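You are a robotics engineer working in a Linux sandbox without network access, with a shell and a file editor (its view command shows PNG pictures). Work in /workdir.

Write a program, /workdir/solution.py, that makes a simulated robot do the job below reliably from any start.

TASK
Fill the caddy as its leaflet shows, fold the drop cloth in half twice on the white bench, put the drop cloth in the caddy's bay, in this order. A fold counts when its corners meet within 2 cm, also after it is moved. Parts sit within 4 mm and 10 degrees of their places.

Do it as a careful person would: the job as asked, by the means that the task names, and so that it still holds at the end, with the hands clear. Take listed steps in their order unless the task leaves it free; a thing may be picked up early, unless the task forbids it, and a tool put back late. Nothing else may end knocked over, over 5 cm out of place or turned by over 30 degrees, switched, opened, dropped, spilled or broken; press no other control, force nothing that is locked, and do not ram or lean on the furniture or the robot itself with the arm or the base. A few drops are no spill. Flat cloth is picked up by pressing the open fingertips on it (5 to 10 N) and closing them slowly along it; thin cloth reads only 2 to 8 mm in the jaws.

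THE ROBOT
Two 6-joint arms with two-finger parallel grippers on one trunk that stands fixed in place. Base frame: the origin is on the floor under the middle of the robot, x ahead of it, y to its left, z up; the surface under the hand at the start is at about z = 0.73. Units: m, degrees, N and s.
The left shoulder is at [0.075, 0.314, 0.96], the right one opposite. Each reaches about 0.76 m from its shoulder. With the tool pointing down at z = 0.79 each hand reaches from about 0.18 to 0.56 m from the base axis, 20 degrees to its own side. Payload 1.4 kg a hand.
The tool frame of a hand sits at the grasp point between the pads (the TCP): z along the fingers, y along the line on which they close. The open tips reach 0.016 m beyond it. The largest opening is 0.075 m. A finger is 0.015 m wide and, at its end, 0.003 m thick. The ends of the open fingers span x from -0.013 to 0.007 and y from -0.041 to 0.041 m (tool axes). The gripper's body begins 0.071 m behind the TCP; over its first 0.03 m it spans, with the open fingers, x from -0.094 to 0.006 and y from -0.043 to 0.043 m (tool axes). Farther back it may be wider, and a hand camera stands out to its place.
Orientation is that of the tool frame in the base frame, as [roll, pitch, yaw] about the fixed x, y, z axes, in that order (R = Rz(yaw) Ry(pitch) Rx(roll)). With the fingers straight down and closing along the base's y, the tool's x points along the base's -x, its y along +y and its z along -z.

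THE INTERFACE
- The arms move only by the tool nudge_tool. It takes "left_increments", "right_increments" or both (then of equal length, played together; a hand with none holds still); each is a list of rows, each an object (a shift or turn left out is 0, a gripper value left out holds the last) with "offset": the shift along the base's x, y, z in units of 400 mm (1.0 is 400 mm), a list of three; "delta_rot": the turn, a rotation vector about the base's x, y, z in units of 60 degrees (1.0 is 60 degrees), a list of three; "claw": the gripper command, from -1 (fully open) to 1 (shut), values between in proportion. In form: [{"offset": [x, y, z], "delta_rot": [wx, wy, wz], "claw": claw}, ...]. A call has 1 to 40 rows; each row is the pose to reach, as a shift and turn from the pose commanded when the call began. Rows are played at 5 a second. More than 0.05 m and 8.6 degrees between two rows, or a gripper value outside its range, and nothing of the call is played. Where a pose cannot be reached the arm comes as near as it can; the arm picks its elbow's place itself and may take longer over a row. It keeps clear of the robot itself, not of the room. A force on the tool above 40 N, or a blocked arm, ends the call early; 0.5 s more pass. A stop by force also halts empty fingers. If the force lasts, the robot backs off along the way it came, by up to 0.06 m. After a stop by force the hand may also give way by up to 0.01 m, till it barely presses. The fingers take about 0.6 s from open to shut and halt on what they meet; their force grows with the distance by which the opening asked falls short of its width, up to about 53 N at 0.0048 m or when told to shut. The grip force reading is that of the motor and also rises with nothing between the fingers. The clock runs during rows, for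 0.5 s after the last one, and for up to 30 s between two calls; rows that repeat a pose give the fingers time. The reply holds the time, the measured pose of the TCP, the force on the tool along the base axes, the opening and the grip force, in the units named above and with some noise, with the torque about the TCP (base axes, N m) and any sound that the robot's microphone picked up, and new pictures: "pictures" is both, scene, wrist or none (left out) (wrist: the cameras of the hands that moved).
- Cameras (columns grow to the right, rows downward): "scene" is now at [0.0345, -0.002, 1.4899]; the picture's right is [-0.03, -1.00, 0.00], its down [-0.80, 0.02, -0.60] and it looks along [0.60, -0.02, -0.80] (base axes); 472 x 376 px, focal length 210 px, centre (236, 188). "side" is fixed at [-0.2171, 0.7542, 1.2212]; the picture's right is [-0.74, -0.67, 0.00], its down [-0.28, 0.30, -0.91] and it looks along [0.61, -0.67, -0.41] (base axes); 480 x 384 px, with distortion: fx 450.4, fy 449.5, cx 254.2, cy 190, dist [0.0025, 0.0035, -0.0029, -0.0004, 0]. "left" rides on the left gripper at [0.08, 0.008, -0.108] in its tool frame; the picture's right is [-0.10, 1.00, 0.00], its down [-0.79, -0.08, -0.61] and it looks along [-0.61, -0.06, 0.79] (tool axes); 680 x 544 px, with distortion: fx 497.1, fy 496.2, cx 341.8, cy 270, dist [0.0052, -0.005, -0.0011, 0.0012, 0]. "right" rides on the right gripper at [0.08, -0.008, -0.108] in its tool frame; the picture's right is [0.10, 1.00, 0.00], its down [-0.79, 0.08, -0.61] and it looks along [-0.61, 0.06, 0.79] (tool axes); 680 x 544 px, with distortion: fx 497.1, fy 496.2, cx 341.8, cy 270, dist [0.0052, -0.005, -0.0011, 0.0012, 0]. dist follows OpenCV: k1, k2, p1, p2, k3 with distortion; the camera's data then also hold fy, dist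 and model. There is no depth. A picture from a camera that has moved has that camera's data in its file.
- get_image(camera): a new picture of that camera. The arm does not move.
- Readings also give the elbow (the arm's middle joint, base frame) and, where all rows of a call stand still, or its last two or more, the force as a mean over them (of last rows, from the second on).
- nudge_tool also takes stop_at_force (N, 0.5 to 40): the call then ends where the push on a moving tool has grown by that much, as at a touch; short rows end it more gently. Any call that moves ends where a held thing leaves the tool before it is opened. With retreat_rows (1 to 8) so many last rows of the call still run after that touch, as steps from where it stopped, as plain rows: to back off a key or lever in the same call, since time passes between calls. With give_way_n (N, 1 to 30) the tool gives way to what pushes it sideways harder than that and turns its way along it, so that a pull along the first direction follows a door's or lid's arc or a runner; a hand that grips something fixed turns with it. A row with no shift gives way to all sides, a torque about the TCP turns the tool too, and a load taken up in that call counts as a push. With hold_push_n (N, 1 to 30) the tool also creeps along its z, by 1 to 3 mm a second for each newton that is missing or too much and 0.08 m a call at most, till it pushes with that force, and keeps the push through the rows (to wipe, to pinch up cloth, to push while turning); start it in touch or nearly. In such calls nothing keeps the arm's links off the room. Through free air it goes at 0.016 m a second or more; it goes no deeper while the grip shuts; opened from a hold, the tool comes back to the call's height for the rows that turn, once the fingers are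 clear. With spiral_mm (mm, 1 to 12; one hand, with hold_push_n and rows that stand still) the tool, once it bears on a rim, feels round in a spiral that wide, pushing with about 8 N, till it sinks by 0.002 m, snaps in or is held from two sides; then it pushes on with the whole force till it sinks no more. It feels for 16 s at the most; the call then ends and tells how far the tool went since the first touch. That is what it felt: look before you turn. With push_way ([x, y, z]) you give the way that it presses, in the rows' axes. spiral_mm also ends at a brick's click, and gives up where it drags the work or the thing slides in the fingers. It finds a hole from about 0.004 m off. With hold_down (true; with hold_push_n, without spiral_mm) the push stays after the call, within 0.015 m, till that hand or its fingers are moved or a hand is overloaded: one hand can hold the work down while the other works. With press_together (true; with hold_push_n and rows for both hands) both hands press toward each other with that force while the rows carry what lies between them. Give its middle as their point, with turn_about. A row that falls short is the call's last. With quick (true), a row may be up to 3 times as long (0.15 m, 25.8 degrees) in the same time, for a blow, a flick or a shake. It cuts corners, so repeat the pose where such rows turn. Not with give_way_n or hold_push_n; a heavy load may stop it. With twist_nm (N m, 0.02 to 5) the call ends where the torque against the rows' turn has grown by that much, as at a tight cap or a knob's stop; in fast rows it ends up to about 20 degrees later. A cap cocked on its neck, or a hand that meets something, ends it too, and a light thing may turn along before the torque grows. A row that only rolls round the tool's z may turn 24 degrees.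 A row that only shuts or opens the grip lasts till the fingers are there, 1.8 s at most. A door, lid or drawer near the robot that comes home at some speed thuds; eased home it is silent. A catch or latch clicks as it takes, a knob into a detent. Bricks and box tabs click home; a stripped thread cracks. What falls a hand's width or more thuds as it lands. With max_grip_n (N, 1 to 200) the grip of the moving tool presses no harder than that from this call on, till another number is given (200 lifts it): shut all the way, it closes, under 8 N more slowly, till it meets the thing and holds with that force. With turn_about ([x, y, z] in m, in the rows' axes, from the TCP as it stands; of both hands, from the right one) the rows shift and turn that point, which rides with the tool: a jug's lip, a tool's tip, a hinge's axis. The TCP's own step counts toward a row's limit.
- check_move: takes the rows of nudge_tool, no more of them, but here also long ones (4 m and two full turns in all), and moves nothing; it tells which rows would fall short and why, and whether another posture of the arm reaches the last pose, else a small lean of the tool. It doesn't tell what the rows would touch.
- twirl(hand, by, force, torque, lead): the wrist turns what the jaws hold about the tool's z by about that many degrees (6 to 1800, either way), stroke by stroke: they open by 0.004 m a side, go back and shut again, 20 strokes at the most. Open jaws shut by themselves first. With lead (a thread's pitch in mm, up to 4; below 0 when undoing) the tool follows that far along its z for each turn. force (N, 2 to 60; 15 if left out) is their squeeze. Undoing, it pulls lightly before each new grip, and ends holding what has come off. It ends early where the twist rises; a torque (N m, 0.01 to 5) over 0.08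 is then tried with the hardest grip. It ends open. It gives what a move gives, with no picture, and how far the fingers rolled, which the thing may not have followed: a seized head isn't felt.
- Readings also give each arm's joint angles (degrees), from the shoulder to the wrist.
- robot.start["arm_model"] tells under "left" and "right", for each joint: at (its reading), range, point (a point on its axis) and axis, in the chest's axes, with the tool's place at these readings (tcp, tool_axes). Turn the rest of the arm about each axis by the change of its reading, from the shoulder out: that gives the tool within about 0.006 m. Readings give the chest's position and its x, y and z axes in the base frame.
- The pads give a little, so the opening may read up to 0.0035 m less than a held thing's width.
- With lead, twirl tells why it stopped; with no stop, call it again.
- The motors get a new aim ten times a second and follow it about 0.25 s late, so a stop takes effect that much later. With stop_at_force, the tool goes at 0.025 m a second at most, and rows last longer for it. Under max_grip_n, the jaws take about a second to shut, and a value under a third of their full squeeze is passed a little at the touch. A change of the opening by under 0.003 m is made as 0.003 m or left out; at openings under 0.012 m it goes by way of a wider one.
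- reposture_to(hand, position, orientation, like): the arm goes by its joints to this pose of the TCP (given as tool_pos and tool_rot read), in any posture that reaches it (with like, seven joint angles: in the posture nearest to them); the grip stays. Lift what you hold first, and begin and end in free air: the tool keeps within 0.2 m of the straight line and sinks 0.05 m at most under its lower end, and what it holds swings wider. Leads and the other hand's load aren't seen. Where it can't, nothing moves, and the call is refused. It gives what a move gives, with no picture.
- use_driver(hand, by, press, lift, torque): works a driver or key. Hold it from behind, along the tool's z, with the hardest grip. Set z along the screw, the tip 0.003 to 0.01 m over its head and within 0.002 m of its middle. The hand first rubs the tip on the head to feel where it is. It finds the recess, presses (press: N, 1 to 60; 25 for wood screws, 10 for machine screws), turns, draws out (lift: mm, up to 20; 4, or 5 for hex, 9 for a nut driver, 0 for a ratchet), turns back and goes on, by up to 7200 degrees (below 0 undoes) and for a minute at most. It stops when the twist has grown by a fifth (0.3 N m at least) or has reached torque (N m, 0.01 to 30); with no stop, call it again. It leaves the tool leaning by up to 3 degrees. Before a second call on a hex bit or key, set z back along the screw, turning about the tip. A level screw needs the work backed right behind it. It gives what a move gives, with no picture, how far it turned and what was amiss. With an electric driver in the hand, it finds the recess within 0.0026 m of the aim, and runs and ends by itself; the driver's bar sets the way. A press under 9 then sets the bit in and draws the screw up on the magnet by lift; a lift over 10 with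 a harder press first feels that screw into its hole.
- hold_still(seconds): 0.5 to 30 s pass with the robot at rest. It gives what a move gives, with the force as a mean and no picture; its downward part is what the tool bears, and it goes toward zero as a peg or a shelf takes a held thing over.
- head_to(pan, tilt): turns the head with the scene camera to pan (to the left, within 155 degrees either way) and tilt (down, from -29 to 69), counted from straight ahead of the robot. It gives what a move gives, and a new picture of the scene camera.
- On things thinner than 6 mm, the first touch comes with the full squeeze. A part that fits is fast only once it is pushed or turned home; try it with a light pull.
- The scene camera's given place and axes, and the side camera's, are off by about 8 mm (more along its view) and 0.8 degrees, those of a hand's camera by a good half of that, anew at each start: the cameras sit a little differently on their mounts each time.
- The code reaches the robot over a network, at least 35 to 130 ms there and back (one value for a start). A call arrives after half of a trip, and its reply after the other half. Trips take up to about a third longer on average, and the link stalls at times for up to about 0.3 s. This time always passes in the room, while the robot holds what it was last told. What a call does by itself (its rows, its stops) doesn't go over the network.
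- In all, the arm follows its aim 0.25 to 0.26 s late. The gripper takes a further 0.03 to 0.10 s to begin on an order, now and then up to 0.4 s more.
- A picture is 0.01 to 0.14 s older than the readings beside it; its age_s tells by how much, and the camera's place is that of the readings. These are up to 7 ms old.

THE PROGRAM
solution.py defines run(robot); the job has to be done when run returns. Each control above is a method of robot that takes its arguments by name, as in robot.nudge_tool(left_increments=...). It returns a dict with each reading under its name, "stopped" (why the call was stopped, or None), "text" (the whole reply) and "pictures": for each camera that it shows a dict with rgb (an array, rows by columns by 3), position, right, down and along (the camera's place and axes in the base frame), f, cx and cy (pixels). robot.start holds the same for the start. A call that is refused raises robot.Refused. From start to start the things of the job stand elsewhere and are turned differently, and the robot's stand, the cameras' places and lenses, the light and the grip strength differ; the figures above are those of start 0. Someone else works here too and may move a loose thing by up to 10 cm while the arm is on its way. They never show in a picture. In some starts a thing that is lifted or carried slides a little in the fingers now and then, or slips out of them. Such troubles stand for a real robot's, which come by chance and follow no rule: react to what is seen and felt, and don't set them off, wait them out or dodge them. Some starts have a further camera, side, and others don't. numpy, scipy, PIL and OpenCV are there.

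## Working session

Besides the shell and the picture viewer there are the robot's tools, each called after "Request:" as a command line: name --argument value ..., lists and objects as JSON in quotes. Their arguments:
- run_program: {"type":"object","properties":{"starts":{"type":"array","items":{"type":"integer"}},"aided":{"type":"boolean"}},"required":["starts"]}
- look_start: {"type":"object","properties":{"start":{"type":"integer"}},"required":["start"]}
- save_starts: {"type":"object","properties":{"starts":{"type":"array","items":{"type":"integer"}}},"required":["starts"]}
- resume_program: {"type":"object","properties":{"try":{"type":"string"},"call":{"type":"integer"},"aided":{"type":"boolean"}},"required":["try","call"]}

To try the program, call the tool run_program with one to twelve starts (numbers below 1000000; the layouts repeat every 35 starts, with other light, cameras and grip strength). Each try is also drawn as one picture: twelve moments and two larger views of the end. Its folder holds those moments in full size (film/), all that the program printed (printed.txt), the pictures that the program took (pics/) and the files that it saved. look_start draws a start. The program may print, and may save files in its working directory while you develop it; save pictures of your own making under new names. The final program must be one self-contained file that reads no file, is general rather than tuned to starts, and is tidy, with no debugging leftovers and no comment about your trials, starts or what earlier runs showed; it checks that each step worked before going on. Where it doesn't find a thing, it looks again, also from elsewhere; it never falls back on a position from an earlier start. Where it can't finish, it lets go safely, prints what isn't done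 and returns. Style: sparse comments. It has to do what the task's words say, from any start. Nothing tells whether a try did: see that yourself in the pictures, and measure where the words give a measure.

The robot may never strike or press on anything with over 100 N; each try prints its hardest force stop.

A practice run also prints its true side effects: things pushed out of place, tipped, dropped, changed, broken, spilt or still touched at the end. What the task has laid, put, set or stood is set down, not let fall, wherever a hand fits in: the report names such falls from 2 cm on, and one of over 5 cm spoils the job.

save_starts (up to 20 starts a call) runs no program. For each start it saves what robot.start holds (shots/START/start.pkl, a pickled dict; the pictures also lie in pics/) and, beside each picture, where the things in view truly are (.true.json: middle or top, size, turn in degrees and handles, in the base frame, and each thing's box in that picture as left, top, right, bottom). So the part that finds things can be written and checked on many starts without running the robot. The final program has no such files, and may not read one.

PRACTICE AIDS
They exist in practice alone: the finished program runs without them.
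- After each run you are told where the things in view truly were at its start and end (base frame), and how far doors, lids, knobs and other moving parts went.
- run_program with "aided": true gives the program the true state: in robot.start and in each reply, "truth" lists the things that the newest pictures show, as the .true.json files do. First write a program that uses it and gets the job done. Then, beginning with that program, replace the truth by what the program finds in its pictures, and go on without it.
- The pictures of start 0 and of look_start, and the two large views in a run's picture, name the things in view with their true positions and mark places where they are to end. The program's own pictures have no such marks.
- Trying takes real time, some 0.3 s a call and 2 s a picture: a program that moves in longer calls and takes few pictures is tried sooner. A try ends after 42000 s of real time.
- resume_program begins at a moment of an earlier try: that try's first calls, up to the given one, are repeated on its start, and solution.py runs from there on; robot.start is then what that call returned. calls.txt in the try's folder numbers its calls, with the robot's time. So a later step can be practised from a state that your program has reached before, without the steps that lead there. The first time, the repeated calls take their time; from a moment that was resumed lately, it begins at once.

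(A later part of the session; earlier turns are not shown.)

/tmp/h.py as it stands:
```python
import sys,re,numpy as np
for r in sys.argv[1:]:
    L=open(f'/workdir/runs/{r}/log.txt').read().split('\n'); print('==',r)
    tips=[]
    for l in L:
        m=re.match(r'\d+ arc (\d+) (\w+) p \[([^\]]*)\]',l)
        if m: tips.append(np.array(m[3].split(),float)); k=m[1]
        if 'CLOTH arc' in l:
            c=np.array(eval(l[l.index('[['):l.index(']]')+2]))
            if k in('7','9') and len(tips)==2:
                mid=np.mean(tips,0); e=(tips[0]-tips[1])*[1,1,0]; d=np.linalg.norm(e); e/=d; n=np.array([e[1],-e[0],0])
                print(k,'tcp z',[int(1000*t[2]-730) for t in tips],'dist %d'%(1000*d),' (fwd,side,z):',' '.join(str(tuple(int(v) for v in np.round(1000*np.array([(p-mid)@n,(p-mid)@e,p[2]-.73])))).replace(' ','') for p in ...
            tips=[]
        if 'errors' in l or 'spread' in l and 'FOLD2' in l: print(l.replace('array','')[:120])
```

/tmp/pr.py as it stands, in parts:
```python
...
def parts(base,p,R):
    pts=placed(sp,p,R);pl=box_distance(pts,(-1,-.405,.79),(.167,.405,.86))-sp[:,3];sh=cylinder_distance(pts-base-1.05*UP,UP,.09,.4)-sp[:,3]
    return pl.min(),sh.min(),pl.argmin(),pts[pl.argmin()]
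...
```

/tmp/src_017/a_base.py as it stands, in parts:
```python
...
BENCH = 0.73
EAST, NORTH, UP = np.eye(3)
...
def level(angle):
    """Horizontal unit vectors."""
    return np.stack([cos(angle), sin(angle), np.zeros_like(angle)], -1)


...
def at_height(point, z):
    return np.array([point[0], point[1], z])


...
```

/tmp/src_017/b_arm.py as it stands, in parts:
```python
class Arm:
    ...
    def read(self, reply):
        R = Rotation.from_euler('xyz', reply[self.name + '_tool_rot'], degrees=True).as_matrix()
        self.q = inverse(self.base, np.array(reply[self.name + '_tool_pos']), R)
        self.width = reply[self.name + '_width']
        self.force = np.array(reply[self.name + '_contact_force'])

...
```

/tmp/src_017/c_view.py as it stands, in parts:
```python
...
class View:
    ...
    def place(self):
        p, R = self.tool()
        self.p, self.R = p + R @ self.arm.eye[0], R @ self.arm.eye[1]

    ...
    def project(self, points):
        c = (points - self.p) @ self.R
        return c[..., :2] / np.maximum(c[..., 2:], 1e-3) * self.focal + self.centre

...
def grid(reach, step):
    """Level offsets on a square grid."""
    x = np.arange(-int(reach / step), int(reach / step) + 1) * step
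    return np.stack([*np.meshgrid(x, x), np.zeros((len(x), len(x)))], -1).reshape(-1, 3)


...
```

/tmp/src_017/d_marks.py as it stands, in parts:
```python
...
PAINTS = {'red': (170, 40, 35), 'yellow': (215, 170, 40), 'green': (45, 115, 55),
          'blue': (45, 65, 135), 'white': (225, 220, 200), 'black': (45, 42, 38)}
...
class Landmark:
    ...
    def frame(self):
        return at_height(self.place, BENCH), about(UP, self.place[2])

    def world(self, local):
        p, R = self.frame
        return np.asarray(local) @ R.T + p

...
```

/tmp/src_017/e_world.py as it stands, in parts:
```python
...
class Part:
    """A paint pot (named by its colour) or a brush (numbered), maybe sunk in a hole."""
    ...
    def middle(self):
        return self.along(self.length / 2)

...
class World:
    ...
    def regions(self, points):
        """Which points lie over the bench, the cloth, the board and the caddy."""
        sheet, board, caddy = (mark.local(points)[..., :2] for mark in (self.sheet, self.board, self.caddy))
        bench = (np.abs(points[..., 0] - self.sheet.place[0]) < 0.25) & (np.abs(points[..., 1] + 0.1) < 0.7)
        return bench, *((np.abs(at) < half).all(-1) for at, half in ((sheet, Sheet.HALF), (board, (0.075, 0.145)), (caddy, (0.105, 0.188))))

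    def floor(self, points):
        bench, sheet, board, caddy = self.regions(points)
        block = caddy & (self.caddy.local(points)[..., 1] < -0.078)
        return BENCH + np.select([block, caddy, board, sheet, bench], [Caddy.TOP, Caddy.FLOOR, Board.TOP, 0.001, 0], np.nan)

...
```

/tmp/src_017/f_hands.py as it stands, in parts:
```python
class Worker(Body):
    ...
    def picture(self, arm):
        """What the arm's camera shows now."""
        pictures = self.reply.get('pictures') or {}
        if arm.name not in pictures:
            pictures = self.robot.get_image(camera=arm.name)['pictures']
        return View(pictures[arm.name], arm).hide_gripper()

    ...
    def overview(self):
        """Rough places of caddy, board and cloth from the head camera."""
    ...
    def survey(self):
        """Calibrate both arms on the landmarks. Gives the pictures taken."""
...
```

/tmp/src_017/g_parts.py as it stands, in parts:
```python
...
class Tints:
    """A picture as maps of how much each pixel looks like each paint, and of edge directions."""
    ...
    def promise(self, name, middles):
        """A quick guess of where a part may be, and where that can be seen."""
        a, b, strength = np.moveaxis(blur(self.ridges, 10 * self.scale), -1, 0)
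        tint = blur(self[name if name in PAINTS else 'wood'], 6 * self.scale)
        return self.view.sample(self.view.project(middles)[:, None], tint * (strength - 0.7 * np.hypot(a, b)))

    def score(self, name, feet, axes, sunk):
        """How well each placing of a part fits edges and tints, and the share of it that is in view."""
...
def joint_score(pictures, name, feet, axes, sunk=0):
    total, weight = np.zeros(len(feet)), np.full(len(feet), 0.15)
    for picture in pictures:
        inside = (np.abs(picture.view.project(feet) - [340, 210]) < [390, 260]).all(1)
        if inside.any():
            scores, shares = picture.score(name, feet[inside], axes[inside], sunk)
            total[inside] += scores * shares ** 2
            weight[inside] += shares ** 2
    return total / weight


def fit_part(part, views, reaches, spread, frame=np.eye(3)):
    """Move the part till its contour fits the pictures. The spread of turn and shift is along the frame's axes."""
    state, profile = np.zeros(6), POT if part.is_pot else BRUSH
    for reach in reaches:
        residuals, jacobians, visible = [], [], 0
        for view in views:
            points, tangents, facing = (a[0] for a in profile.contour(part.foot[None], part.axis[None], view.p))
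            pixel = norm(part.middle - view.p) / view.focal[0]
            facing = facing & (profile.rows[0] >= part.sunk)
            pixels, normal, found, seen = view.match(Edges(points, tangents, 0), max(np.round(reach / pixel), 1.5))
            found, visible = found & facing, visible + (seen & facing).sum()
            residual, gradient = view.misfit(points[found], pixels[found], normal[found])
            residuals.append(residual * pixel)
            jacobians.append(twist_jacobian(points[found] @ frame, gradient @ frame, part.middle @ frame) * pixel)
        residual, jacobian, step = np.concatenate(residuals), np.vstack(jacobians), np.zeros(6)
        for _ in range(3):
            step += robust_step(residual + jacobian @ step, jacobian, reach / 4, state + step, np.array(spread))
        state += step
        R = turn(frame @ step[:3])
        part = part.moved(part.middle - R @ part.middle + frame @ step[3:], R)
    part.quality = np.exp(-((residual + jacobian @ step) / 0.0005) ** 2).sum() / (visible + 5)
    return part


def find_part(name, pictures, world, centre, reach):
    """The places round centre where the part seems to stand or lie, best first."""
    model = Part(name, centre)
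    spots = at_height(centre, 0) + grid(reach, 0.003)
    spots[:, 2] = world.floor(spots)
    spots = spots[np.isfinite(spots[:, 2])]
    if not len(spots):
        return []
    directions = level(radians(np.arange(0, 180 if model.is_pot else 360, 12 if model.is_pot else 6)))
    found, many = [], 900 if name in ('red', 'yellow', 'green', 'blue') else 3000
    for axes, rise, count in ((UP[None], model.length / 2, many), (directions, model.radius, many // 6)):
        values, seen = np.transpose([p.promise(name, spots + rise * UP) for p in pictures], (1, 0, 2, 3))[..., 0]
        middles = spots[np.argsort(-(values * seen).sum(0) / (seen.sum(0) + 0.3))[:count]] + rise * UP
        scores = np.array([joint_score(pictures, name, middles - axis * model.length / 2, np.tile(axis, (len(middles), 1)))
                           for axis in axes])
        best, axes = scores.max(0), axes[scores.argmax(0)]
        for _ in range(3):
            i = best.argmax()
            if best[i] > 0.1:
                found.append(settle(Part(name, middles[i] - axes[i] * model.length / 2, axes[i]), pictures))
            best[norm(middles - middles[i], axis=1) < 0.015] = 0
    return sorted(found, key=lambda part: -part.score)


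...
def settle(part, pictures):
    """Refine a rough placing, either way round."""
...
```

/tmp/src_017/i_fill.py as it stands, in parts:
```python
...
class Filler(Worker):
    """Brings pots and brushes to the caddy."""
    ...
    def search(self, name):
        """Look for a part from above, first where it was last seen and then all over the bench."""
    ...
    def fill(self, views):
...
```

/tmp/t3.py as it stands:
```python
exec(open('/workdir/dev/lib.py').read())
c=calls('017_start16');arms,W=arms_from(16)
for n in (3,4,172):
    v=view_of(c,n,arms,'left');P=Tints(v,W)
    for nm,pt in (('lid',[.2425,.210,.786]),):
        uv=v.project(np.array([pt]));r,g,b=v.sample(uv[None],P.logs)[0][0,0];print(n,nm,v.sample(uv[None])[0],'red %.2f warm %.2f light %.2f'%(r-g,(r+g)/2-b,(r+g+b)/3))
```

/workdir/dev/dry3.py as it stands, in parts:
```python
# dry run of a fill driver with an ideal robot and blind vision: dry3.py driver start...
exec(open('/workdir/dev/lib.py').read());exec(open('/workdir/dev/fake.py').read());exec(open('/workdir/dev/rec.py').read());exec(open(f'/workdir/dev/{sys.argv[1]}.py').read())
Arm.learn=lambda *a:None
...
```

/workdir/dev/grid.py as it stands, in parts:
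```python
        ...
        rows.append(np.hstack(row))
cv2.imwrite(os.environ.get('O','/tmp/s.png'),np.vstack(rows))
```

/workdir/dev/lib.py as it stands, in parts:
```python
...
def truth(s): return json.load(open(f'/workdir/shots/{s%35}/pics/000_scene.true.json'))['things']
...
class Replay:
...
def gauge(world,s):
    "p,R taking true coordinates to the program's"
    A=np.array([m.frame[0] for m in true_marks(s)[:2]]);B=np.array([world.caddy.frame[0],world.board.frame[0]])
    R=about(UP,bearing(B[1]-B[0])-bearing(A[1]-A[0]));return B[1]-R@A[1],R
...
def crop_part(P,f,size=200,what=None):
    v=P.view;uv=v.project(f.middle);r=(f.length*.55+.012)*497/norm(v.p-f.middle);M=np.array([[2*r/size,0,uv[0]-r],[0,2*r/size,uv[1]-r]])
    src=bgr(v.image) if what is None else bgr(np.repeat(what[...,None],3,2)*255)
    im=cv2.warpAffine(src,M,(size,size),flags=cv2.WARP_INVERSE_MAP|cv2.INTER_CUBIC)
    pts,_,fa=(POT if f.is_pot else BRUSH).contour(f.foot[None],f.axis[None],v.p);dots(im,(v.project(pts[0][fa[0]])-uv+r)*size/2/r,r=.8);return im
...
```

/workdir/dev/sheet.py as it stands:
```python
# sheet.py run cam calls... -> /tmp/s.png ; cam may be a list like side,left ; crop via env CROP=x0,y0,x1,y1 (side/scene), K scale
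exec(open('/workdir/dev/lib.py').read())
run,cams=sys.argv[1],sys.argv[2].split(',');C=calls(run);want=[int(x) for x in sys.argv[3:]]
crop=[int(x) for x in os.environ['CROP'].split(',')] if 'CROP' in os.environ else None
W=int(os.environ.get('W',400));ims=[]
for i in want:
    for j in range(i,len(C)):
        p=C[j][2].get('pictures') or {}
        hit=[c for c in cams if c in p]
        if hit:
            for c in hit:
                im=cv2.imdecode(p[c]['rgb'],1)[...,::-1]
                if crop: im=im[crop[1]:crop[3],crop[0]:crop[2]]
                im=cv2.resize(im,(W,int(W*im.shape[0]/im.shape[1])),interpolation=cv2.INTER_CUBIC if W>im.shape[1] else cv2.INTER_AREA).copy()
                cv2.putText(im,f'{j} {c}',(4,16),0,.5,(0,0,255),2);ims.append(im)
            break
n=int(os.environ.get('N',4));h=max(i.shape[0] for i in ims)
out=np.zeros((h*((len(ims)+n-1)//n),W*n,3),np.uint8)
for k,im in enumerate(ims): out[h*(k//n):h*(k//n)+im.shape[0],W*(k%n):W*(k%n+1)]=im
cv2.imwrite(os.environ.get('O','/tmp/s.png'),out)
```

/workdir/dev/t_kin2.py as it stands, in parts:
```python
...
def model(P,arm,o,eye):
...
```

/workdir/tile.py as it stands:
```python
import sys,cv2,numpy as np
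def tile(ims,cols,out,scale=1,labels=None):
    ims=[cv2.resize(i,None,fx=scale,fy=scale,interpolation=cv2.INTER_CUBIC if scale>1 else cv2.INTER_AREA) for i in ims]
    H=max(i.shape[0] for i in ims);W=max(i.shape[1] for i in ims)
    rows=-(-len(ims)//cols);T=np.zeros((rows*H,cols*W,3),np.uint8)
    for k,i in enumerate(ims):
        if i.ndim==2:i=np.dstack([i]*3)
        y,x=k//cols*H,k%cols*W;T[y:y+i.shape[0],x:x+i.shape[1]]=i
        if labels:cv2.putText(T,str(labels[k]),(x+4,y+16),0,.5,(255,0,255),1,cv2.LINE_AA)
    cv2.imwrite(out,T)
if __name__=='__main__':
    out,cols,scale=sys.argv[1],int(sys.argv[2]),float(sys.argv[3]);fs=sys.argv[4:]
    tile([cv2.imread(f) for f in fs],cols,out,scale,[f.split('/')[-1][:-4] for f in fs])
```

```bash
cd /workdir && python - <<'EOF'
p='src/g_parts.py'; s=open(p).read()
s=s.replace('''        inside = (np.abs(picture.view.project(feet) - [340, 210]) < [390, 260]).all(1)
        if inside.any():
            scores, shares = picture.score(name, feet[inside], axes[inside], sunk)
            total[inside] += scores * shares ** 2
            weight[inside] += shares ** 2
''','''        inside = np.flatnonzero((np.abs(picture.view.project(feet) - [340, 210]) < [390, 260]).all(1))
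        for first in range(0, len(inside), 400):
            some = inside[first:first + 400]
            scores, shares = picture.score(name, feet[some], axes[some], sunk)
            total[some] += scores * shares ** 2
            weight[some] += shares ** 2
''')
open(p,'w').write(s)
EOF
cat > /tmp/t4.py <<'EOF'
exec(open('/workdir/dev/lib.py').read())
import resource
def log(*a):pass
rows=[]
for s,name in ((3,'black'),(8,'black'),(10,'black'),(19,'black'),(19,'white')):
    R=Replay(f'017_start{s}');R.c=R.c[:20];w=Filler(R);w.world=w.overview();V=w.survey();print('peak',resource.getrusage(0).ru_maxrss//1024,end=' ');w.find_pots(V);print(resource.getrusage(0).ru_maxrss//1024)
    p,Rg=gauge(w.world,s);T={t['name'].split()[0]:t for t in R.truth.values() if 'pot' in t['name']}
    if name in T:
        t=T[name];ax=UP if t['tilt']<30 else level(radians(t['yaw']-90));f=Part(name,Rg@t['centre']+p-.022*ax,ax);print(s,name,t['centre'],t['tilt'],t['yaw'])
    else: f=w.world.parts.get(name);print(s,name,'no truth',f and f.middle)
    if f is None: continue
    P=[Tints(v,w.world) for v in V];row=[]
    for q in P:
        sc,sh=q.score(name,f.foot[None],f.axis[None],0)
        if sh[0]>.3:
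            im=crop_part(q,f,150);cv2.putText(im,'%.2f %.2f'%(sc[0],q.debug[0]),(2,14),0,.5,(0,0,255),1);row.append(im)
    rows.append(np.hstack(row[:6]+[np.zeros((150,150,3),np.uint8)]*(6-len(row[:6]))));del P,V
cv2.imwrite('/tmp/s.png',np.vstack(rows))
EOF
OMP_NUM_THREADS=1 python /tmp/t4.py
```

```text
peak 268 316
3 black [0.305, 0.362, 0.752] 0 -56.0
peak 317 332
8 black [0.21, 0.289, 0.752] 0 -1.0
peak 341 341
10 black [0.214, 0.221, 0.745] 90 -87.0
peak 341 344
19 black [0.228, 0.353, 0.745] 90 -90.0
peak 344 344
19 white [0.211, 0.216, 0.752] 0 163.0
```

View /tmp/s.png

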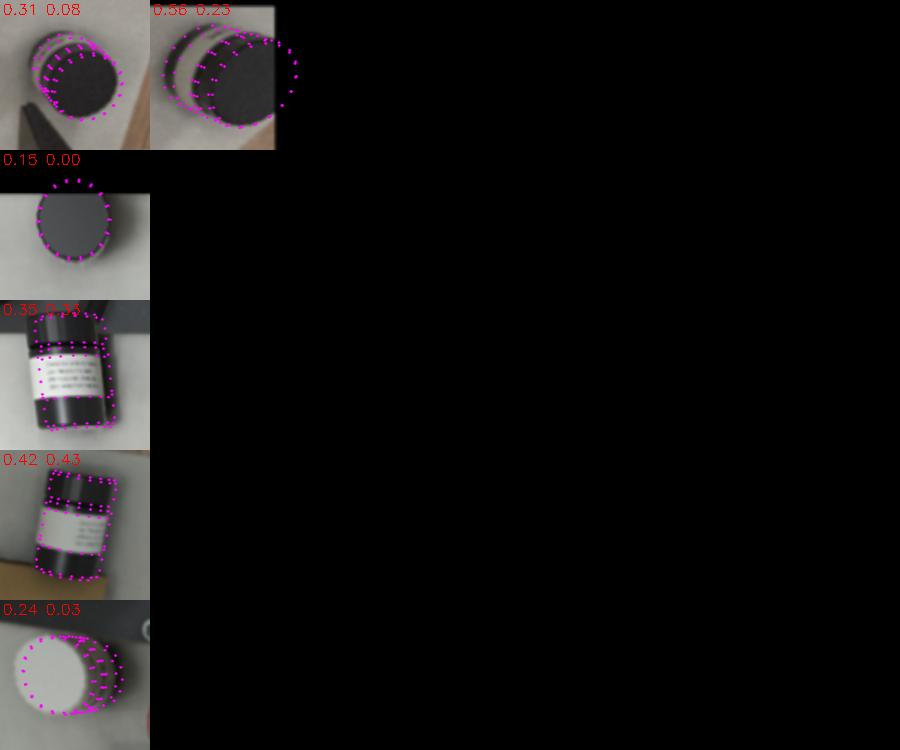

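```bash
cd /workdir && python - <<'EOF'
p='src/g_parts.py'; s=open(p).read()
a=s.index("    spots = spots[np.isfinite(spots[:, 2])]\n"); b=s.index("    directions = level(")
s=s[:a]+"    ground, spots = np.isfinite(spots[:, 2]), np.nan_to_num(spots, nan=BENCH)\n"+s[b:]
s=s.replace("""        middles = spots[np.argsort(-(values * seen).sum(0) / (seen.sum(0) + 0.3))[:count]] + rise * UP
""","""        values = (ground * (values * seen).sum(0) / (seen.sum(0) + 0.3)).reshape(int(len(spots) ** 0.5), -1)
        standing_out = values / (ndimage.maximum_filter(values, 11) + 0.2 * values.max() + 1e-6) * ground.reshape(values.shape)
        middles = spots[np.argsort(-standing_out.ravel())[:count]] + rise * UP
""")
open(p,'w').write(s)
p='src/i_fill.py'; s=open(p).read()
s=s.replace("""    def fill(self):
        world = self.world
""","""    def fill(self):
        world = self.world
        for name in [name for name in PAINTS if name not in world.parts]:
            with suppress(Trouble):
                self.search(name)
""")
open(p,'w').write(s)
EOF
export OMP_NUM_THREADS=1; (python /tmp/t3.py 1 2 3 5 7 8 > /tmp/p1.txt 2>&1 & python /tmp/t3.py 10 12 13 15 16 19 > /tmp/p2.txt 2>&1; wait); cat /tmp/p1.txt /tmp/p2.txt | sed 's/np.float64//g; s/ 0\.[0-9]* |/|/g; s/,)/)/g' | cut -c1-200; (timeout 280 python dev/t_plan.py 10 15 > /tmp/p1.txt 2>&1 & timeout 280 python dev/t_plan.py 3 16 > /tmp/p2.txt 2>&1; wait); cat /tmp/p1.txt /tmp/p2.txt
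```

```text
1: Traceback (most recent call last):
  File "/tmp/t3.py", line 8, in <module>
    w.world=w.overview();w.find_pots(w.survey());p,Rg=gauge(w.world,int(s));T={t['name'].split()[0]:t for t in R.truth.values() if 'pot' in t['name']}
                         ~~~~~~~~~~~^^^^^^^^^^^^
  File "/workdir/src/i_fill.py", line 305, in find_pots
    self.notice(name, pictures, self.world.board.frame[0], 0.28, SURE / 2)
    ~~~~~~~~~~~^^^^^^^^^^^^^^^^^^^^^^^^^^^^^^^^^^^^^^^^^^^^^^^^^^^^^^^^^^^
  File "/workdir/src/i_fill.py", line 30, in notice
    found += [part for part in find_part(name, pictures, self.world, centre, reach) if not found or part.score > 1.3 * found[0].score]
                               ~~~~~~~~~^^^^^^^^^^^^^^^^^^^^^^^^^^^^^^^^^^^^^^^^^^^
  File "/workdir/src/g_parts.py", line 186, in find_part
    values, seen = np.transpose([p.promise(name, spots + rise * UP) for p in pictures], (1, 0, 2, 3))[..., 0]
                                 ~~~~~~~~~^^^^^^^^^^^^^^^^^^^^^^^^^
  File "/workdir/src/g_parts.py", line 118, in promise
    return self.view.sample(self.view.project(middles)[:, None], tint * (strength - 0.7 * np.hypot(a, b)))
           ~~~~~~~~~~~~~~~~^^^^^^^^^^^^^^^^^^^^^^^^^^^^^^^^^^^^^^^^^^^^^^^^^^^^^^^^^^^^^^^^^^^^^^^^^^^^^^^
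  File "/workdir/src/c_view.py", line 103, in sample
    values = cv2.remap(self.image if image is None else image, at, None, cv2.INTER_LINEAR)
cv2.error: OpenCV(4.12.0) /io/opencv/modules/imgproc/src/imgwarp.cpp:1713: error: (-215:Assertion failed) dst.cols < SHRT_MAX && dst.rows < SHRT_MAX && src.cols < SHRT_MAX && src.rows < SHRT_MAX in fu

10: Traceback (most recent call last):
  File "/tmp/t3.py", line 8, in <module>
    w.world=w.overview();w.find_pots(w.survey());p,Rg=gauge(w.world,int(s));T={t['name'].split()[0]:t for t in R.truth.values() if 'pot' in t['name']}
                         ~~~~~~~~~~~^^^^^^^^^^^^
  File "/workdir/src/i_fill.py", line 305, in find_pots
    self.notice(name, pictures, self.world.board.frame[0], 0.28, SURE / 2)
    ~~~~~~~~~~~^^^^^^^^^^^^^^^^^^^^^^^^^^^^^^^^^^^^^^^^^^^^^^^^^^^^^^^^^^^
  File "/workdir/src/i_fill.py", line 30, in notice
    found += [part for part in find_part(name, pictures, self.world, centre, reach) if not found or part.score > 1.3 * found[0].score]
                               ~~~~~~~~~^^^^^^^^^^^^^^^^^^^^^^^^^^^^^^^^^^^^^^^^^^^
  File "/workdir/src/g_parts.py", line 186, in find_part
    values, seen = np.transpose([p.promise(name, spots + rise * UP) for p in pictures], (1, 0, 2, 3))[..., 0]
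                                 ~~~~~~~~~^^^^^^^^^^^^^^^^^^^^^^^^^
  File "/workdir/src/g_parts.py", line 118, in promise
    return self.view.sample(self.view.project(middles)[:, None], tint * (strength - 0.7 * np.hypot(a, b)))
           ~~~~~~~~~~~~~~~~^^^^^^^^^^^^^^^^^^^^^^^^^^^^^^^^^^^^^^^^^^^^^^^^^^^^^^^^^^^^^^^^^^^^^^^^^^^^^^^
  File "/workdir/src/c_view.py", line 103, in sample
    values = cv2.remap(self.image if image is None else image, at, None, cv2.INTER_LINEAR)
cv2.error: OpenCV(4.12.0) /io/opencv/modules/imgproc/src/imgwarp.cpp:1713: error: (-215:Assertion failed) dst.cols < SHRT_MAX && dst.rows < SHRT_MAX && src.cols < SHRT_MAX && src.rows < SHRT_MAX in fu

10 30s red l25C r20.30|yel l25C r20.31|gre r50.25|blu l25C r15.27|whi l120L l53C r25.30|bla l-120L l53C r25.30|0 l25b r25.33|1 l25b r35.31|2 l25b r25.30
15 49s red l105L l60C r25.32|yel l25C r25.31|gre l25C r25.31|blu l30C r25.32|whi l25C r25.32|bla l25C r25.31|0 l35b r25.34|1 l35b r25.29|2 l35b r40.29
3 22s red l25C r35.31|yel l45C r35.31|gre l30C r35.31|blu r45.24|whi l45C r45.30|bla l25C r50.30|0 l25b r35.29|1 l25b r35.20|2 l25b r40.17
16 27s red l30C r35.30|yel l25C r35.30|gre l25C r35.31|blu l40C r40.27|whi l25C r45.29|bla r45.27|0 l25b r35.29|1 l25b r40.19|2 r45.15
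```

```bash
cd /workdir && python - <<'EOF'
p='src/g_parts.py'; s=open(p).read()
a=s.index("    spots = at_height(centre, 0) + grid(reach, 0.003)"); b=s.index("    directions = level(")
s=s[:a]+"""    spots = at_height(centre, 0) + grid(reach, 0.003)
    spots = spots.reshape(round(len(spots) ** 0.5), -1, 3)
    spots[..., 2] = world.floor(spots)
    ground, spots = np.isfinite(spots[..., 2]), np.nan_to_num(spots, nan=BENCH)
"""+s[b:]
a=s.index("        values, seen = np.transpose([p.promise"); b=s.index("        scores = np.array([joint_score(")
s=s[:a]+"""        values, seen = np.swapaxes([picture.promise(name, spots + rise * UP) for picture in pictures], 0, 1)
        values = ground * (values * seen).sum(0) / (seen.sum(0) + 0.3)
        values /= ndimage.maximum_filter(values, 11) + 0.2 * values.max() + 1e-6
        middles = spots[ground][np.argsort(-values[ground])[:count]] + rise * UP
"""+s[b:]
s=s.replace("self.view.project(middles)[:, None], tint","self.view.project(middles), tint")
s=s.replace("    for axes, rise, count in ((UP[None], model.length / 2, many), (directions, model.radius, many // 6)):","    for axes, rise, count in ((UP[None], model.length / 2, many), (directions, model.radius, many // 6)) if ground.any() else ():")
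open(p,'w').write(s)
EOF
export OMP_NUM_THREADS=1; (python /tmp/t3.py 1 2 3 5 7 8 > /tmp/p1.txt 2>&1 & python /tmp/t3.py 10 12 13 15 16 19 > /tmp/p2.txt 2>&1; wait); cat /tmp/p1.txt /tmp/p2.txt | sed 's/np.float64//g; s/ 0\.[0-9]* |/|/g; s/,)/)/g' | cut -c1-200 | head -14
```

```text
1: red 0.40| yel 0.28| gre 0.34| blu 0.30| bla 0.33| whi 0.20| err [(2), (0, (1.0)), (1), (0), (1), (1)]  peak 316 now 254 t 18
2: red 0.24| yel 0.36| gre 0.22| blu 0.34| bla 0.34| whi 0.10| err [(0, (1.0)), (0), (3, (-1.0)), (1), (5), (0)]  peak 318 now 257 t 18
3: red 0.36| yel 0.28| gre 0.27| blu 0.41| bla 0.30| whi 0.15| err [(0), (0), (0), (0), (13, (0.0)), (2)]  peak 318 now 252 t 19
5: red 0.34| yel 0.26| gre 0.25| blu 0.40| bla 0.26| whi 0.19| err [(1), (1), (1, (-1.0)), (1), (1), (1)]  peak 327 now 272 t 18
7: red 0.37| yel 0.28| gre 0.28| blu 0.30| bla 0.22| whi 0.28| err [(0), (0), (1), (0), (1), (1)]  peak 327 now 266 t 18
8: red 0.38| yel 0.29| gre 0.21| blu 0.40| bla None | whi 0.30| err [(0), (1), (1, (-1.0)), (2), (1), None]  peak 327 now 266 t 18
10: red 0.37| yel 0.30| gre 0.39| blu 0.29| bla None | whi 0.24| err [(0), (1), (0), (1), (0, (1.0)), None]  peak 325 now 271 t 18
12: red 0.36| yel 0.15| gre 0.31| blu 0.38| bla 0.27| whi 0.29| err [(0), (1), (1), (1), (1), (1)]  peak 326 now 217 t 17
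13: red 0.33| yel 0.43| gre 0.27| blu 0.22| bla 0.23| whi 0.29| err [(0), (1), (1), (0), (1), (0)]  peak 326 now 267 t 19
15: red 0.25| yel 0.48| gre 0.35| blu 0.31| bla 0.28| whi 0.26| err [(1, (1.0)), (0), (1), (1), (1), (0)]  peak 326 now 258 t 19
16: red 0.31| yel 0.35| gre 0.33| blu 0.30| bla 0.15| whi 0.36| err [(1), (1), (0), (0), (0), (0)]  peak 327 now 217 t 17
19: red 0.30| yel 0.22| gre 0.26| blu 0.28| bla None | whi 0.08| err [(3), (0), (0), (0), (74), None]  peak 327 now 258 t 17
```

```bash
cd /workdir && export OMP_NUM_THREADS=1; for s in 2 3 7 12 16; do python /tmp/h.py 013_start$s; done 2>&1 | cut -c1-190; grep -n -E 'CLOTH (arc|FOLD|look|packet|pinched)' runs/013_start7/log.txt | awk '{print $3,$4}' | tr '\n' ' '
```

```text
== 013_start2
7 tcp z [224, 223] dist 266  (fwd,side,z): (-17,144,21) (-18,-154,28) (-16,-153,29) (-4,142,22)
9 tcp z [185, 182] dist 266  (fwd,side,z): (-42,145,1) (-33,-153,2) (-29,-153,1) (-34,146,1)
   FOLD1 errors 0.042 [([-0.004, -0.001,  0.002]), ([-0.004, -0.   ,  0.002])] centre off [ 0.004 -0.005]
7 tcp z [176, 176] dist 150  (fwd,side,z): (-6,-117,46) (6,-103,28) (60,39,3) (-14,19,1)
9 tcp z [128, 128] dist 151  (fwd,side,z): (-31,-111,1) (-22,-104,1) (22,35,2) (-50,20,1)
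   FOLD2 spread 0.151 [[13, -71, 0], [10, -62, 0], [27, 65, 0], [-49, 68, 0]] off [-0.072 -0.029]
== 013_start3
7 tcp z [225, 223] dist 266  (fwd,side,z): (-5,133,22) (36,-155,35) (38,-156,35) (4,133,23)
9 tcp z [182, 179] dist 266  (fwd,side,z): (-43,133,-6) (-2,-159,2) (0,-161,1) (-29,133,-7)
   FOLD1 errors 0.042 [([-0.005,  0.002,  0.002]), ([-0.005,  0.003,  0.001])] centre off [ 0.01  -0.007]
7 tcp z [176, 179] dist 153  (fwd,side,z): (-5,-114,37) (20,-110,50) (15,-104,32) (5,-106,32)
9 tcp z [128, 131] dist 154  (fwd,side,z): (-29,-116,1) (23,-105,4) (-25,-107,1) (-27,-111,1)
   FOLD2 spread 0.035 [[-11, -2, 2], [23, -7, -1], [-4, 6, -1], [-8, 3, 0]] off [-0.061 -0.098]
== 013_start7
7 tcp z [225, 221] dist 260  (fwd,side,z): (-23,143,22) (8,-148,27) (11,-152,27) (-14,141,22)
9 tcp z [181, 188] dist 259  (fwd,side,z): (-49,137,3) (-28,-153,1) (-25,-158,1) (-43,137,1)
   FOLD1 errors 0.042 [([-0.003,  0.002,  0.002]), ([-0.008,  0.003,  0.   ])] centre off [ 0.006 -0.006]
7 tcp z [175, 177] dist 156  (fwd,side,z): (-5,-119,31) (-2,-123,45) (3,-115,26) (1,-113,27)
9 tcp z [131, 128] dist 159  (fwd,side,z): (-39,-116,2) (6,-124,2) (-32,-112,1) (-37,-110,1)
   FOLD2 spread 0.032 [[-9, 0, 2], [21, -7, 1], [-3, 3, -1], [-9, 4, 0]] off [-0.066 -0.11 ]
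== 013_start12
7 tcp z [221, 227] dist 265  (fwd,side,z): (-14,146,19) (-13,-152,34) (-12,-151,34) (-8,144,20)
9 tcp z [183, 182] dist 265  (fwd,side,z): (-38,150,1) (-24,-147,1) (-20,-146,1) (-27,150,1)
   FOLD1 errors 0.042 [([-0.006, -0.001,  0.002]), ([-0.004, -0.001,  0.002])] centre off [ 0.027 -0.029]
7 tcp z [175, 178] dist 166  (fwd,side,z): (-14,-105,31) (12,-107,35) (6,-103,31) (-8,-102,30)
9 tcp z [131, 129] dist 164  (fwd,side,z): (-43,-105,2) (-19,-105,1) (-35,-102,1) (-41,-100,1)
   FOLD2 spread 0.021 [[-7, 0, 2], [13, -4, -1], [0, 0, -1], [-6, 4, -1]] off [-0.067 -0.096]
== 013_start16
7 tcp z [226, 226] dist 265  (fwd,side,z): (-21,147,20) (-20,-151,33) (-19,-152,33) (-12,142,22)
9 tcp z [180, 182] dist 264  (fwd,side,z): (-62,146,0) (-44,-151,2) (-43,-153,1) (-42,145,1)
   FOLD1 errors 0.042 [([-0.008, -0.001,  0.002]), ([-0.004,  0.   ,  0.001])] centre off [ 0.032 -0.037]
7 tcp z [174, 176] dist 164  (fwd,side,z): (-13,-121,40) (4,-109,33) (2,-106,27) (-10,-106,25)
9 tcp z [134, 129] dist 166  (fwd,side,z): (-39,-119,3) (-18,-107,1) (-41,-104,1) (-49,-105,1)
   FOLD2 spread 0.022 [[6, -11, 2], [9, 1, -1], [-6, 6, -1], [-9, 4, 0]] off [-0.059 -0.101]
pinched 11 arc 13 arc 15 arc 17 arc 19 FOLD1 23 look1 24 look1 25 pinched 38 arc 40 arc 42 arc 44 arc 46 FOLD2 50 look2 51 packet 54 pinched 63 arc 67 arc 69 arc 71 arc 73 
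```

```bash
cd /workdir && cat > /tmp/t4.py <<'EOF'
exec(open('/workdir/dev/lib.py').read())
def log(*a):pass
for s,name in ((10,'black'),(19,'black'),(19,'white'),(3,'white'),(2,'white')):
    R=Replay(f'017_start{s}');R.c=R.c[:20];w=Filler(R);w.world=w.overview();V=w.survey()
    p,Rg=gauge(w.world,s);T={t['name'].split()[0]:t for t in R.truth.values() if 'pot' in t['name']}
    t=T[name];ax=UP if t['tilt']<30 else level(radians(t['yaw']-90));f=Part(name,Rg@t['centre']+p-.022*ax,ax)
    P=[Tints(v,w.world) for v in V];g=settle(f,P)
    spots=at_height(w.world.board.frame[0],f.middle[2])+grid(.28,.003);spots=spots.reshape(187,-1,3);ground=np.isfinite(w.world.floor(spots))
    values,seen=np.swapaxes([q.promise(name,spots) for q in P],0,1);values=ground*(values*seen).sum(0)/(seen.sum(0)+.3)
    near=norm(spots-f.middle,axis=-1)<.003;v2=values/(ndimage.maximum_filter(values,11)+.2*values.max())
    print(s,name,f.middle,'floor',w.world.floor(f.middle),'joint %.2f settled %.2f'%(joint_score(P,name,f.foot[None],f.axis[None])[0],g.score),'rank',(values>values[near].max()).sum(),'nms',(v2>v2[near].max()).sum(),'sheet',w.world.sheet.place)
EOF
OMP_NUM_THREADS=1 python /tmp/t4.py
```

```text
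10 black [0.2129 0.2173 0.745 ] floor 0.73 joint 0.30 settled 0.24 rank 352 nms 1406 sheet [ 0.4528  0.03   -0.0487]
19 black [0.2231 0.3521 0.745 ] floor 0.73 joint 0.35 settled 0.31 rank 895 nms 2614 sheet [0.4589 0.0287 0.0302]
19 white [0.2075 0.215  0.752 ] floor nan joint 0.21 settled 0.13 rank 26939 nms 26939 sheet [0.4589 0.0287 0.0302]
3 white [0.3902 0.3624 0.745 ] floor 0.73 joint 0.37 settled 0.26 rank 767 nms 8741 sheet [ 0.4893 -0.0166 -0.0073]
2 white [0.5438 0.212  0.752 ] floor 0.73 joint 0.28 settled 0.20 rank 334 nms 1842 sheet [0.4488 0.0337 0.0068]
```

```bash
cd /workdir && python - <<'EOF'
p='src/g_parts.py'; s=open(p).read()
s=s.replace("""        values = ground * (values * seen).sum(0) / (seen.sum(0) + 0.3)
        values /= ndimage.maximum_filter(values, 11) + 0.2 * values.max() + 1e-6
""","""        values = (values * seen).sum(0) / (seen.sum(0) + 0.3)
""")
s=s.replace("(directions, model.radius, many // 6))","(directions, model.radius, 8 * many // len(directions)))")
s=s.replace("        for _ in range(3):\n            i = best.argmax()","        for _ in range(5):\n            i = best.argmax()")
open(p,'w').write(s)
p='src/e_world.py'; s=open(p).read()
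s=s.replace("self.sheet.place[0]) < 0.25)","self.sheet.place[0]) < 0.27)")
open(p,'w').write(s)
EOF
export OMP_NUM_THREADS=1; (python /tmp/t3.py 1 2 3 5 8 > /tmp/p1.txt 2>&1 & python /tmp/t3.py 10 16 19 13 > /tmp/p2.txt 2>&1; wait); cat /tmp/p1.txt /tmp/p2.txt | sed 's/np.float64//g; s/ 0\.[0-9]* |/|/g; s/,)/)/g; s/red.*bla/bla/' | cut -c1-200 | head -14
W=450 N=3 CROP=60,60,420,330 python dev/sheet.py 013_start7 side 15 17 40 42 44 48
```

```text
1: bla 0.33| whi 0.20| err [(2), (0, (1.0)), (1), (0), (1), (1)]  peak 310 now 242 t 27
2: bla 0.34| whi 0.21| err [(0, (1.0)), (0), (0, (-1.0)), (1), (1), (0)]  peak 315 now 253 t 29
3: bla 0.30| whi 0.15| err [(0), (0), (0), (0), (13, (0.0)), (2)]  peak 315 now 253 t 29
5: bla 0.26| whi 0.29| err [(1), (1), (1, (-1.0)), (1), (0), (1)]  peak 322 now 267 t 27
8: bla None | whi 0.30| err [(0), (1), (1, (-1.0)), (2), (1), None]  peak 322 now 254 t 29
10: bla 0.10| whi 0.24| err [(0), (1), (0), (1), (0, (1.0)), (2, (1.0))]  peak 326 now 272 t 30
16: bla 0.14| whi 0.37| err [(1), (1), (0), (0), (0), (0)]  peak 327 now 218 t 26
19: bla 0.32| whi 0.26| err [(3), (0), (0), (0), (3), (2, (1.0))]  peak 327 now 218 t 24
13: bla 0.23| whi 0.29| err [(0), (1), (1), (0), (1), (0)]  peak 327 now 271 t 30
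```

View /tmp/s.png

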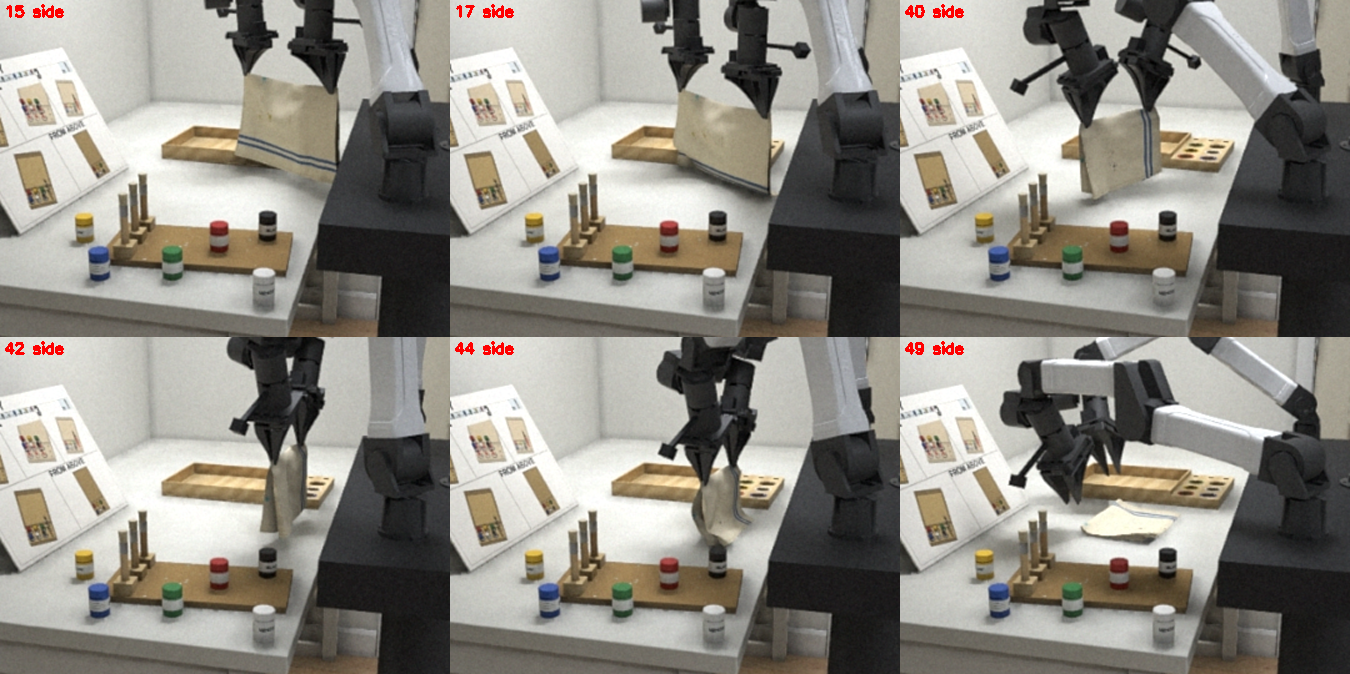

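```bash
cd /workdir && export OMP_NUM_THREADS=1; grep -E 'HELD|BAY spread|FOLD2 spread' runs/01[23]_start*/log.txt | sed 's/runs.//; s/.log.txt: */ /; s/, /,/g; s/ off.*//' | cut -c1-120; W=680 N=2 CROP=0,0,680,330 python dev/sheet.py 013_start12 left,right 17 42
```

```text
012_start1 FOLD2 spread 0.021 [[-4.0,3.0,3.0],[12.0,-8.0,-1.0],[-2.0,1.0,-1.0],[-6.0,4.0,-0.0]]
012_start1 BAY spread 0.134 0.016 0.045 [[-0.01,-0.058,0.014],[0.055,0.055,0.007],[-0.013,-0.051,0.007],[-0.015,-0.059,0
012_start12 FOLD2 spread 0.027 [[-7.0,-1.0,2.0],[17.0,-7.0,-1.0],[-4.0,3.0,-1.0],[-7.0,5.0,0.0]]
012_start12 BAY spread 0.219 -0.015 0.07 [[-0.003,-0.057,0.007],[0.067,0.151,0.007],[0.069,0.132,0.007],[-0.012,0.001,0.
012_start13 FOLD2 spread 0.038 [[-3.0,23.0,-1.0],[11.0,-12.0,2.0],[-5.0,-10.0,2.0],[-3.0,-1.0,-1.0]]
012_start13 BAY spread 0.145 0.016 0.04 [[-0.042,0.071,0.007],[-0.012,-0.063,0.012],[0.001,-0.068,0.007],[0.01,-0.057,0.
012_start16 FOLD2 spread 0.018 [[1.0,-8.0,3.0],[4.0,4.0,-2.0],[-8.0,6.0,-2.0],[4.0,-2.0,1.0]]
012_start2 FOLD2 spread 0.118 [[10.0,-52.0,-1.0],[-20.0,-41.0,-1.0],[-25.0,29.0,3.0],[35.0,63.0,-1.0]]
012_start5 FOLD2 spread 0.145 [[6.0,-64.0,0.0],[6.0,-50.0,0.0],[45.0,76.0,0.0],[-58.0,38.0,0.0]]
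012_start6 FOLD2 spread 0.030 [[18.0,-8.0,-2.0],[-2.0,-2.0,3.0],[-9.0,5.0,0.0],[-8.0,5.0,-2.0]]
012_start6 BAY spread 0.263 0.016 0.055 [[0.123,-0.051,0.001],[0.016,0.178,0.007],[-0.003,0.179,0.007],[-0.007,0.166,0.0
012_start7 FOLD2 spread 0.031 [[-7.0,4.0,2.0],[20.0,-9.0,-2.0],[-6.0,1.0,-2.0],[-8.0,5.0,0.0]]
012_start7 BAY spread 0.345 -0.012 0.052 [[0.002,0.13,0.007],[-0.039,-0.072,0.03],[-0.171,-0.168,0.001],[-0.164,-0.162,0
012_start9 FOLD2 spread 0.028 [[-8.0,0.0,2.0],[17.0,-9.0,-1.0],[-2.0,4.0,-1.0],[-7.0,4.0,0.0]]
012_start9 BAY spread 0.221 0.016 0.045 [[-0.0,-0.066,0.018],[0.072,0.143,0.012],[-0.006,-0.052,0.007],[-0.007,-0.061,0.
013_start1 FOLD2 spread 0.024 [[-7,-2,2],[16,-6,-1],[-3,3,-1],[-6,4,0]]
013_start1 HELD (0.058,6,5) [46.  7. 42. 44.]
013_start1 HELD (0.06,10,10) [80. 50. 54. 56.]
013_start1 BAY spread 0.033 [[-100,102,24],[-73,88,12],[-90,86,19],[-95,87,26]]
013_start12 FOLD2 spread 0.021 [[-7,0,2],[13,-4,-1],[0,0,-1],[-6,4,-1]]
013_start12 HELD (0.06,10,14) [59.  1.  1. 52.]
013_start12 HELD (0.06,10,10) [88. 43. 56. 77.]
013_start12 BAY spread 0.062 [[-104,125,44],[-63,85,20],[-83,93,32],[-93,113,43]]
013_start13 FOLD2 spread 0.084 [[10,-36,0],[-3,-39,0],[-24,41,0],[16,33,0]]
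013_start16 FOLD2 spread 0.022 [[6,-11,2],[9,1,-1],[-6,6,-1],[-9,4,0]]
013_start16 HELD (0.06,4,3) [51. 12. 40. 46.]
013_start16 BAY spread 0.295 [[68,-63,13],[-125,113,31],[-113,170,1],[-91,171,4]]
013_start2 FOLD2 spread 0.151 [[13,-71,0],[10,-62,0],[27,65,0],[-49,68,0]]
013_start3 FOLD2 spread 0.035 [[-11,-2,2],[23,-7,-1],[-4,6,-1],[-8,3,0]]
013_start3 HELD (0.058,6,20) [4. 1. 1. 2.]
013_start3 HELD (0.06,10,10) [82.  9. 62. 74.]
013_start3 BAY spread 0.276 [[99,-93,27],[-104,94,39],[93,-57,22],[95,-77,25]]
013_start5 FOLD2 spread 0.030 [[20,-9,-1],[-8,1,3],[-7,1,1],[-6,7,-1]]
013_start5 HELD (0.045,6,10) [ 1. 54. 10.  6.]
013_start5 HELD (0.06,10,10) [ 1. 62. 58.  7.]
013_start5 BAY spread 0.218 [[-35,96,18],[77,-88,20],[78,-90,14],[0,109,8]]
013_start6 FOLD2 spread 0.037 [[-15,2,0],[19,-11,0],[7,-2,0],[-11,10,0]]
013_start6 HELD (0.058,10,7) [51.  1. 46. 45.]
013_start6 HELD (0.06,10,10) [45.  1.  1. 45.]
013_start6 BAY spread 0.170 [[72,102,7],[15,-10,7],[31,-63,7],[55,87,7]]
013_start7 FOLD2 spread 0.032 [[-9,0,2],[21,-7,1],[-3,3,-1],[-9,4,0]]
013_start7 HELD (0.058,3,10) [72.  9. 53. 50.]
013_start7 BAY spread 0.265 [[-86,98,21],[121,-67,46],[-62,66,33],[-76,74,23]]
013_start9 FOLD2 spread 0.185 [[-3,-77,0],[16,-63,0],[-3,32,0],[-10,108,1]]
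```

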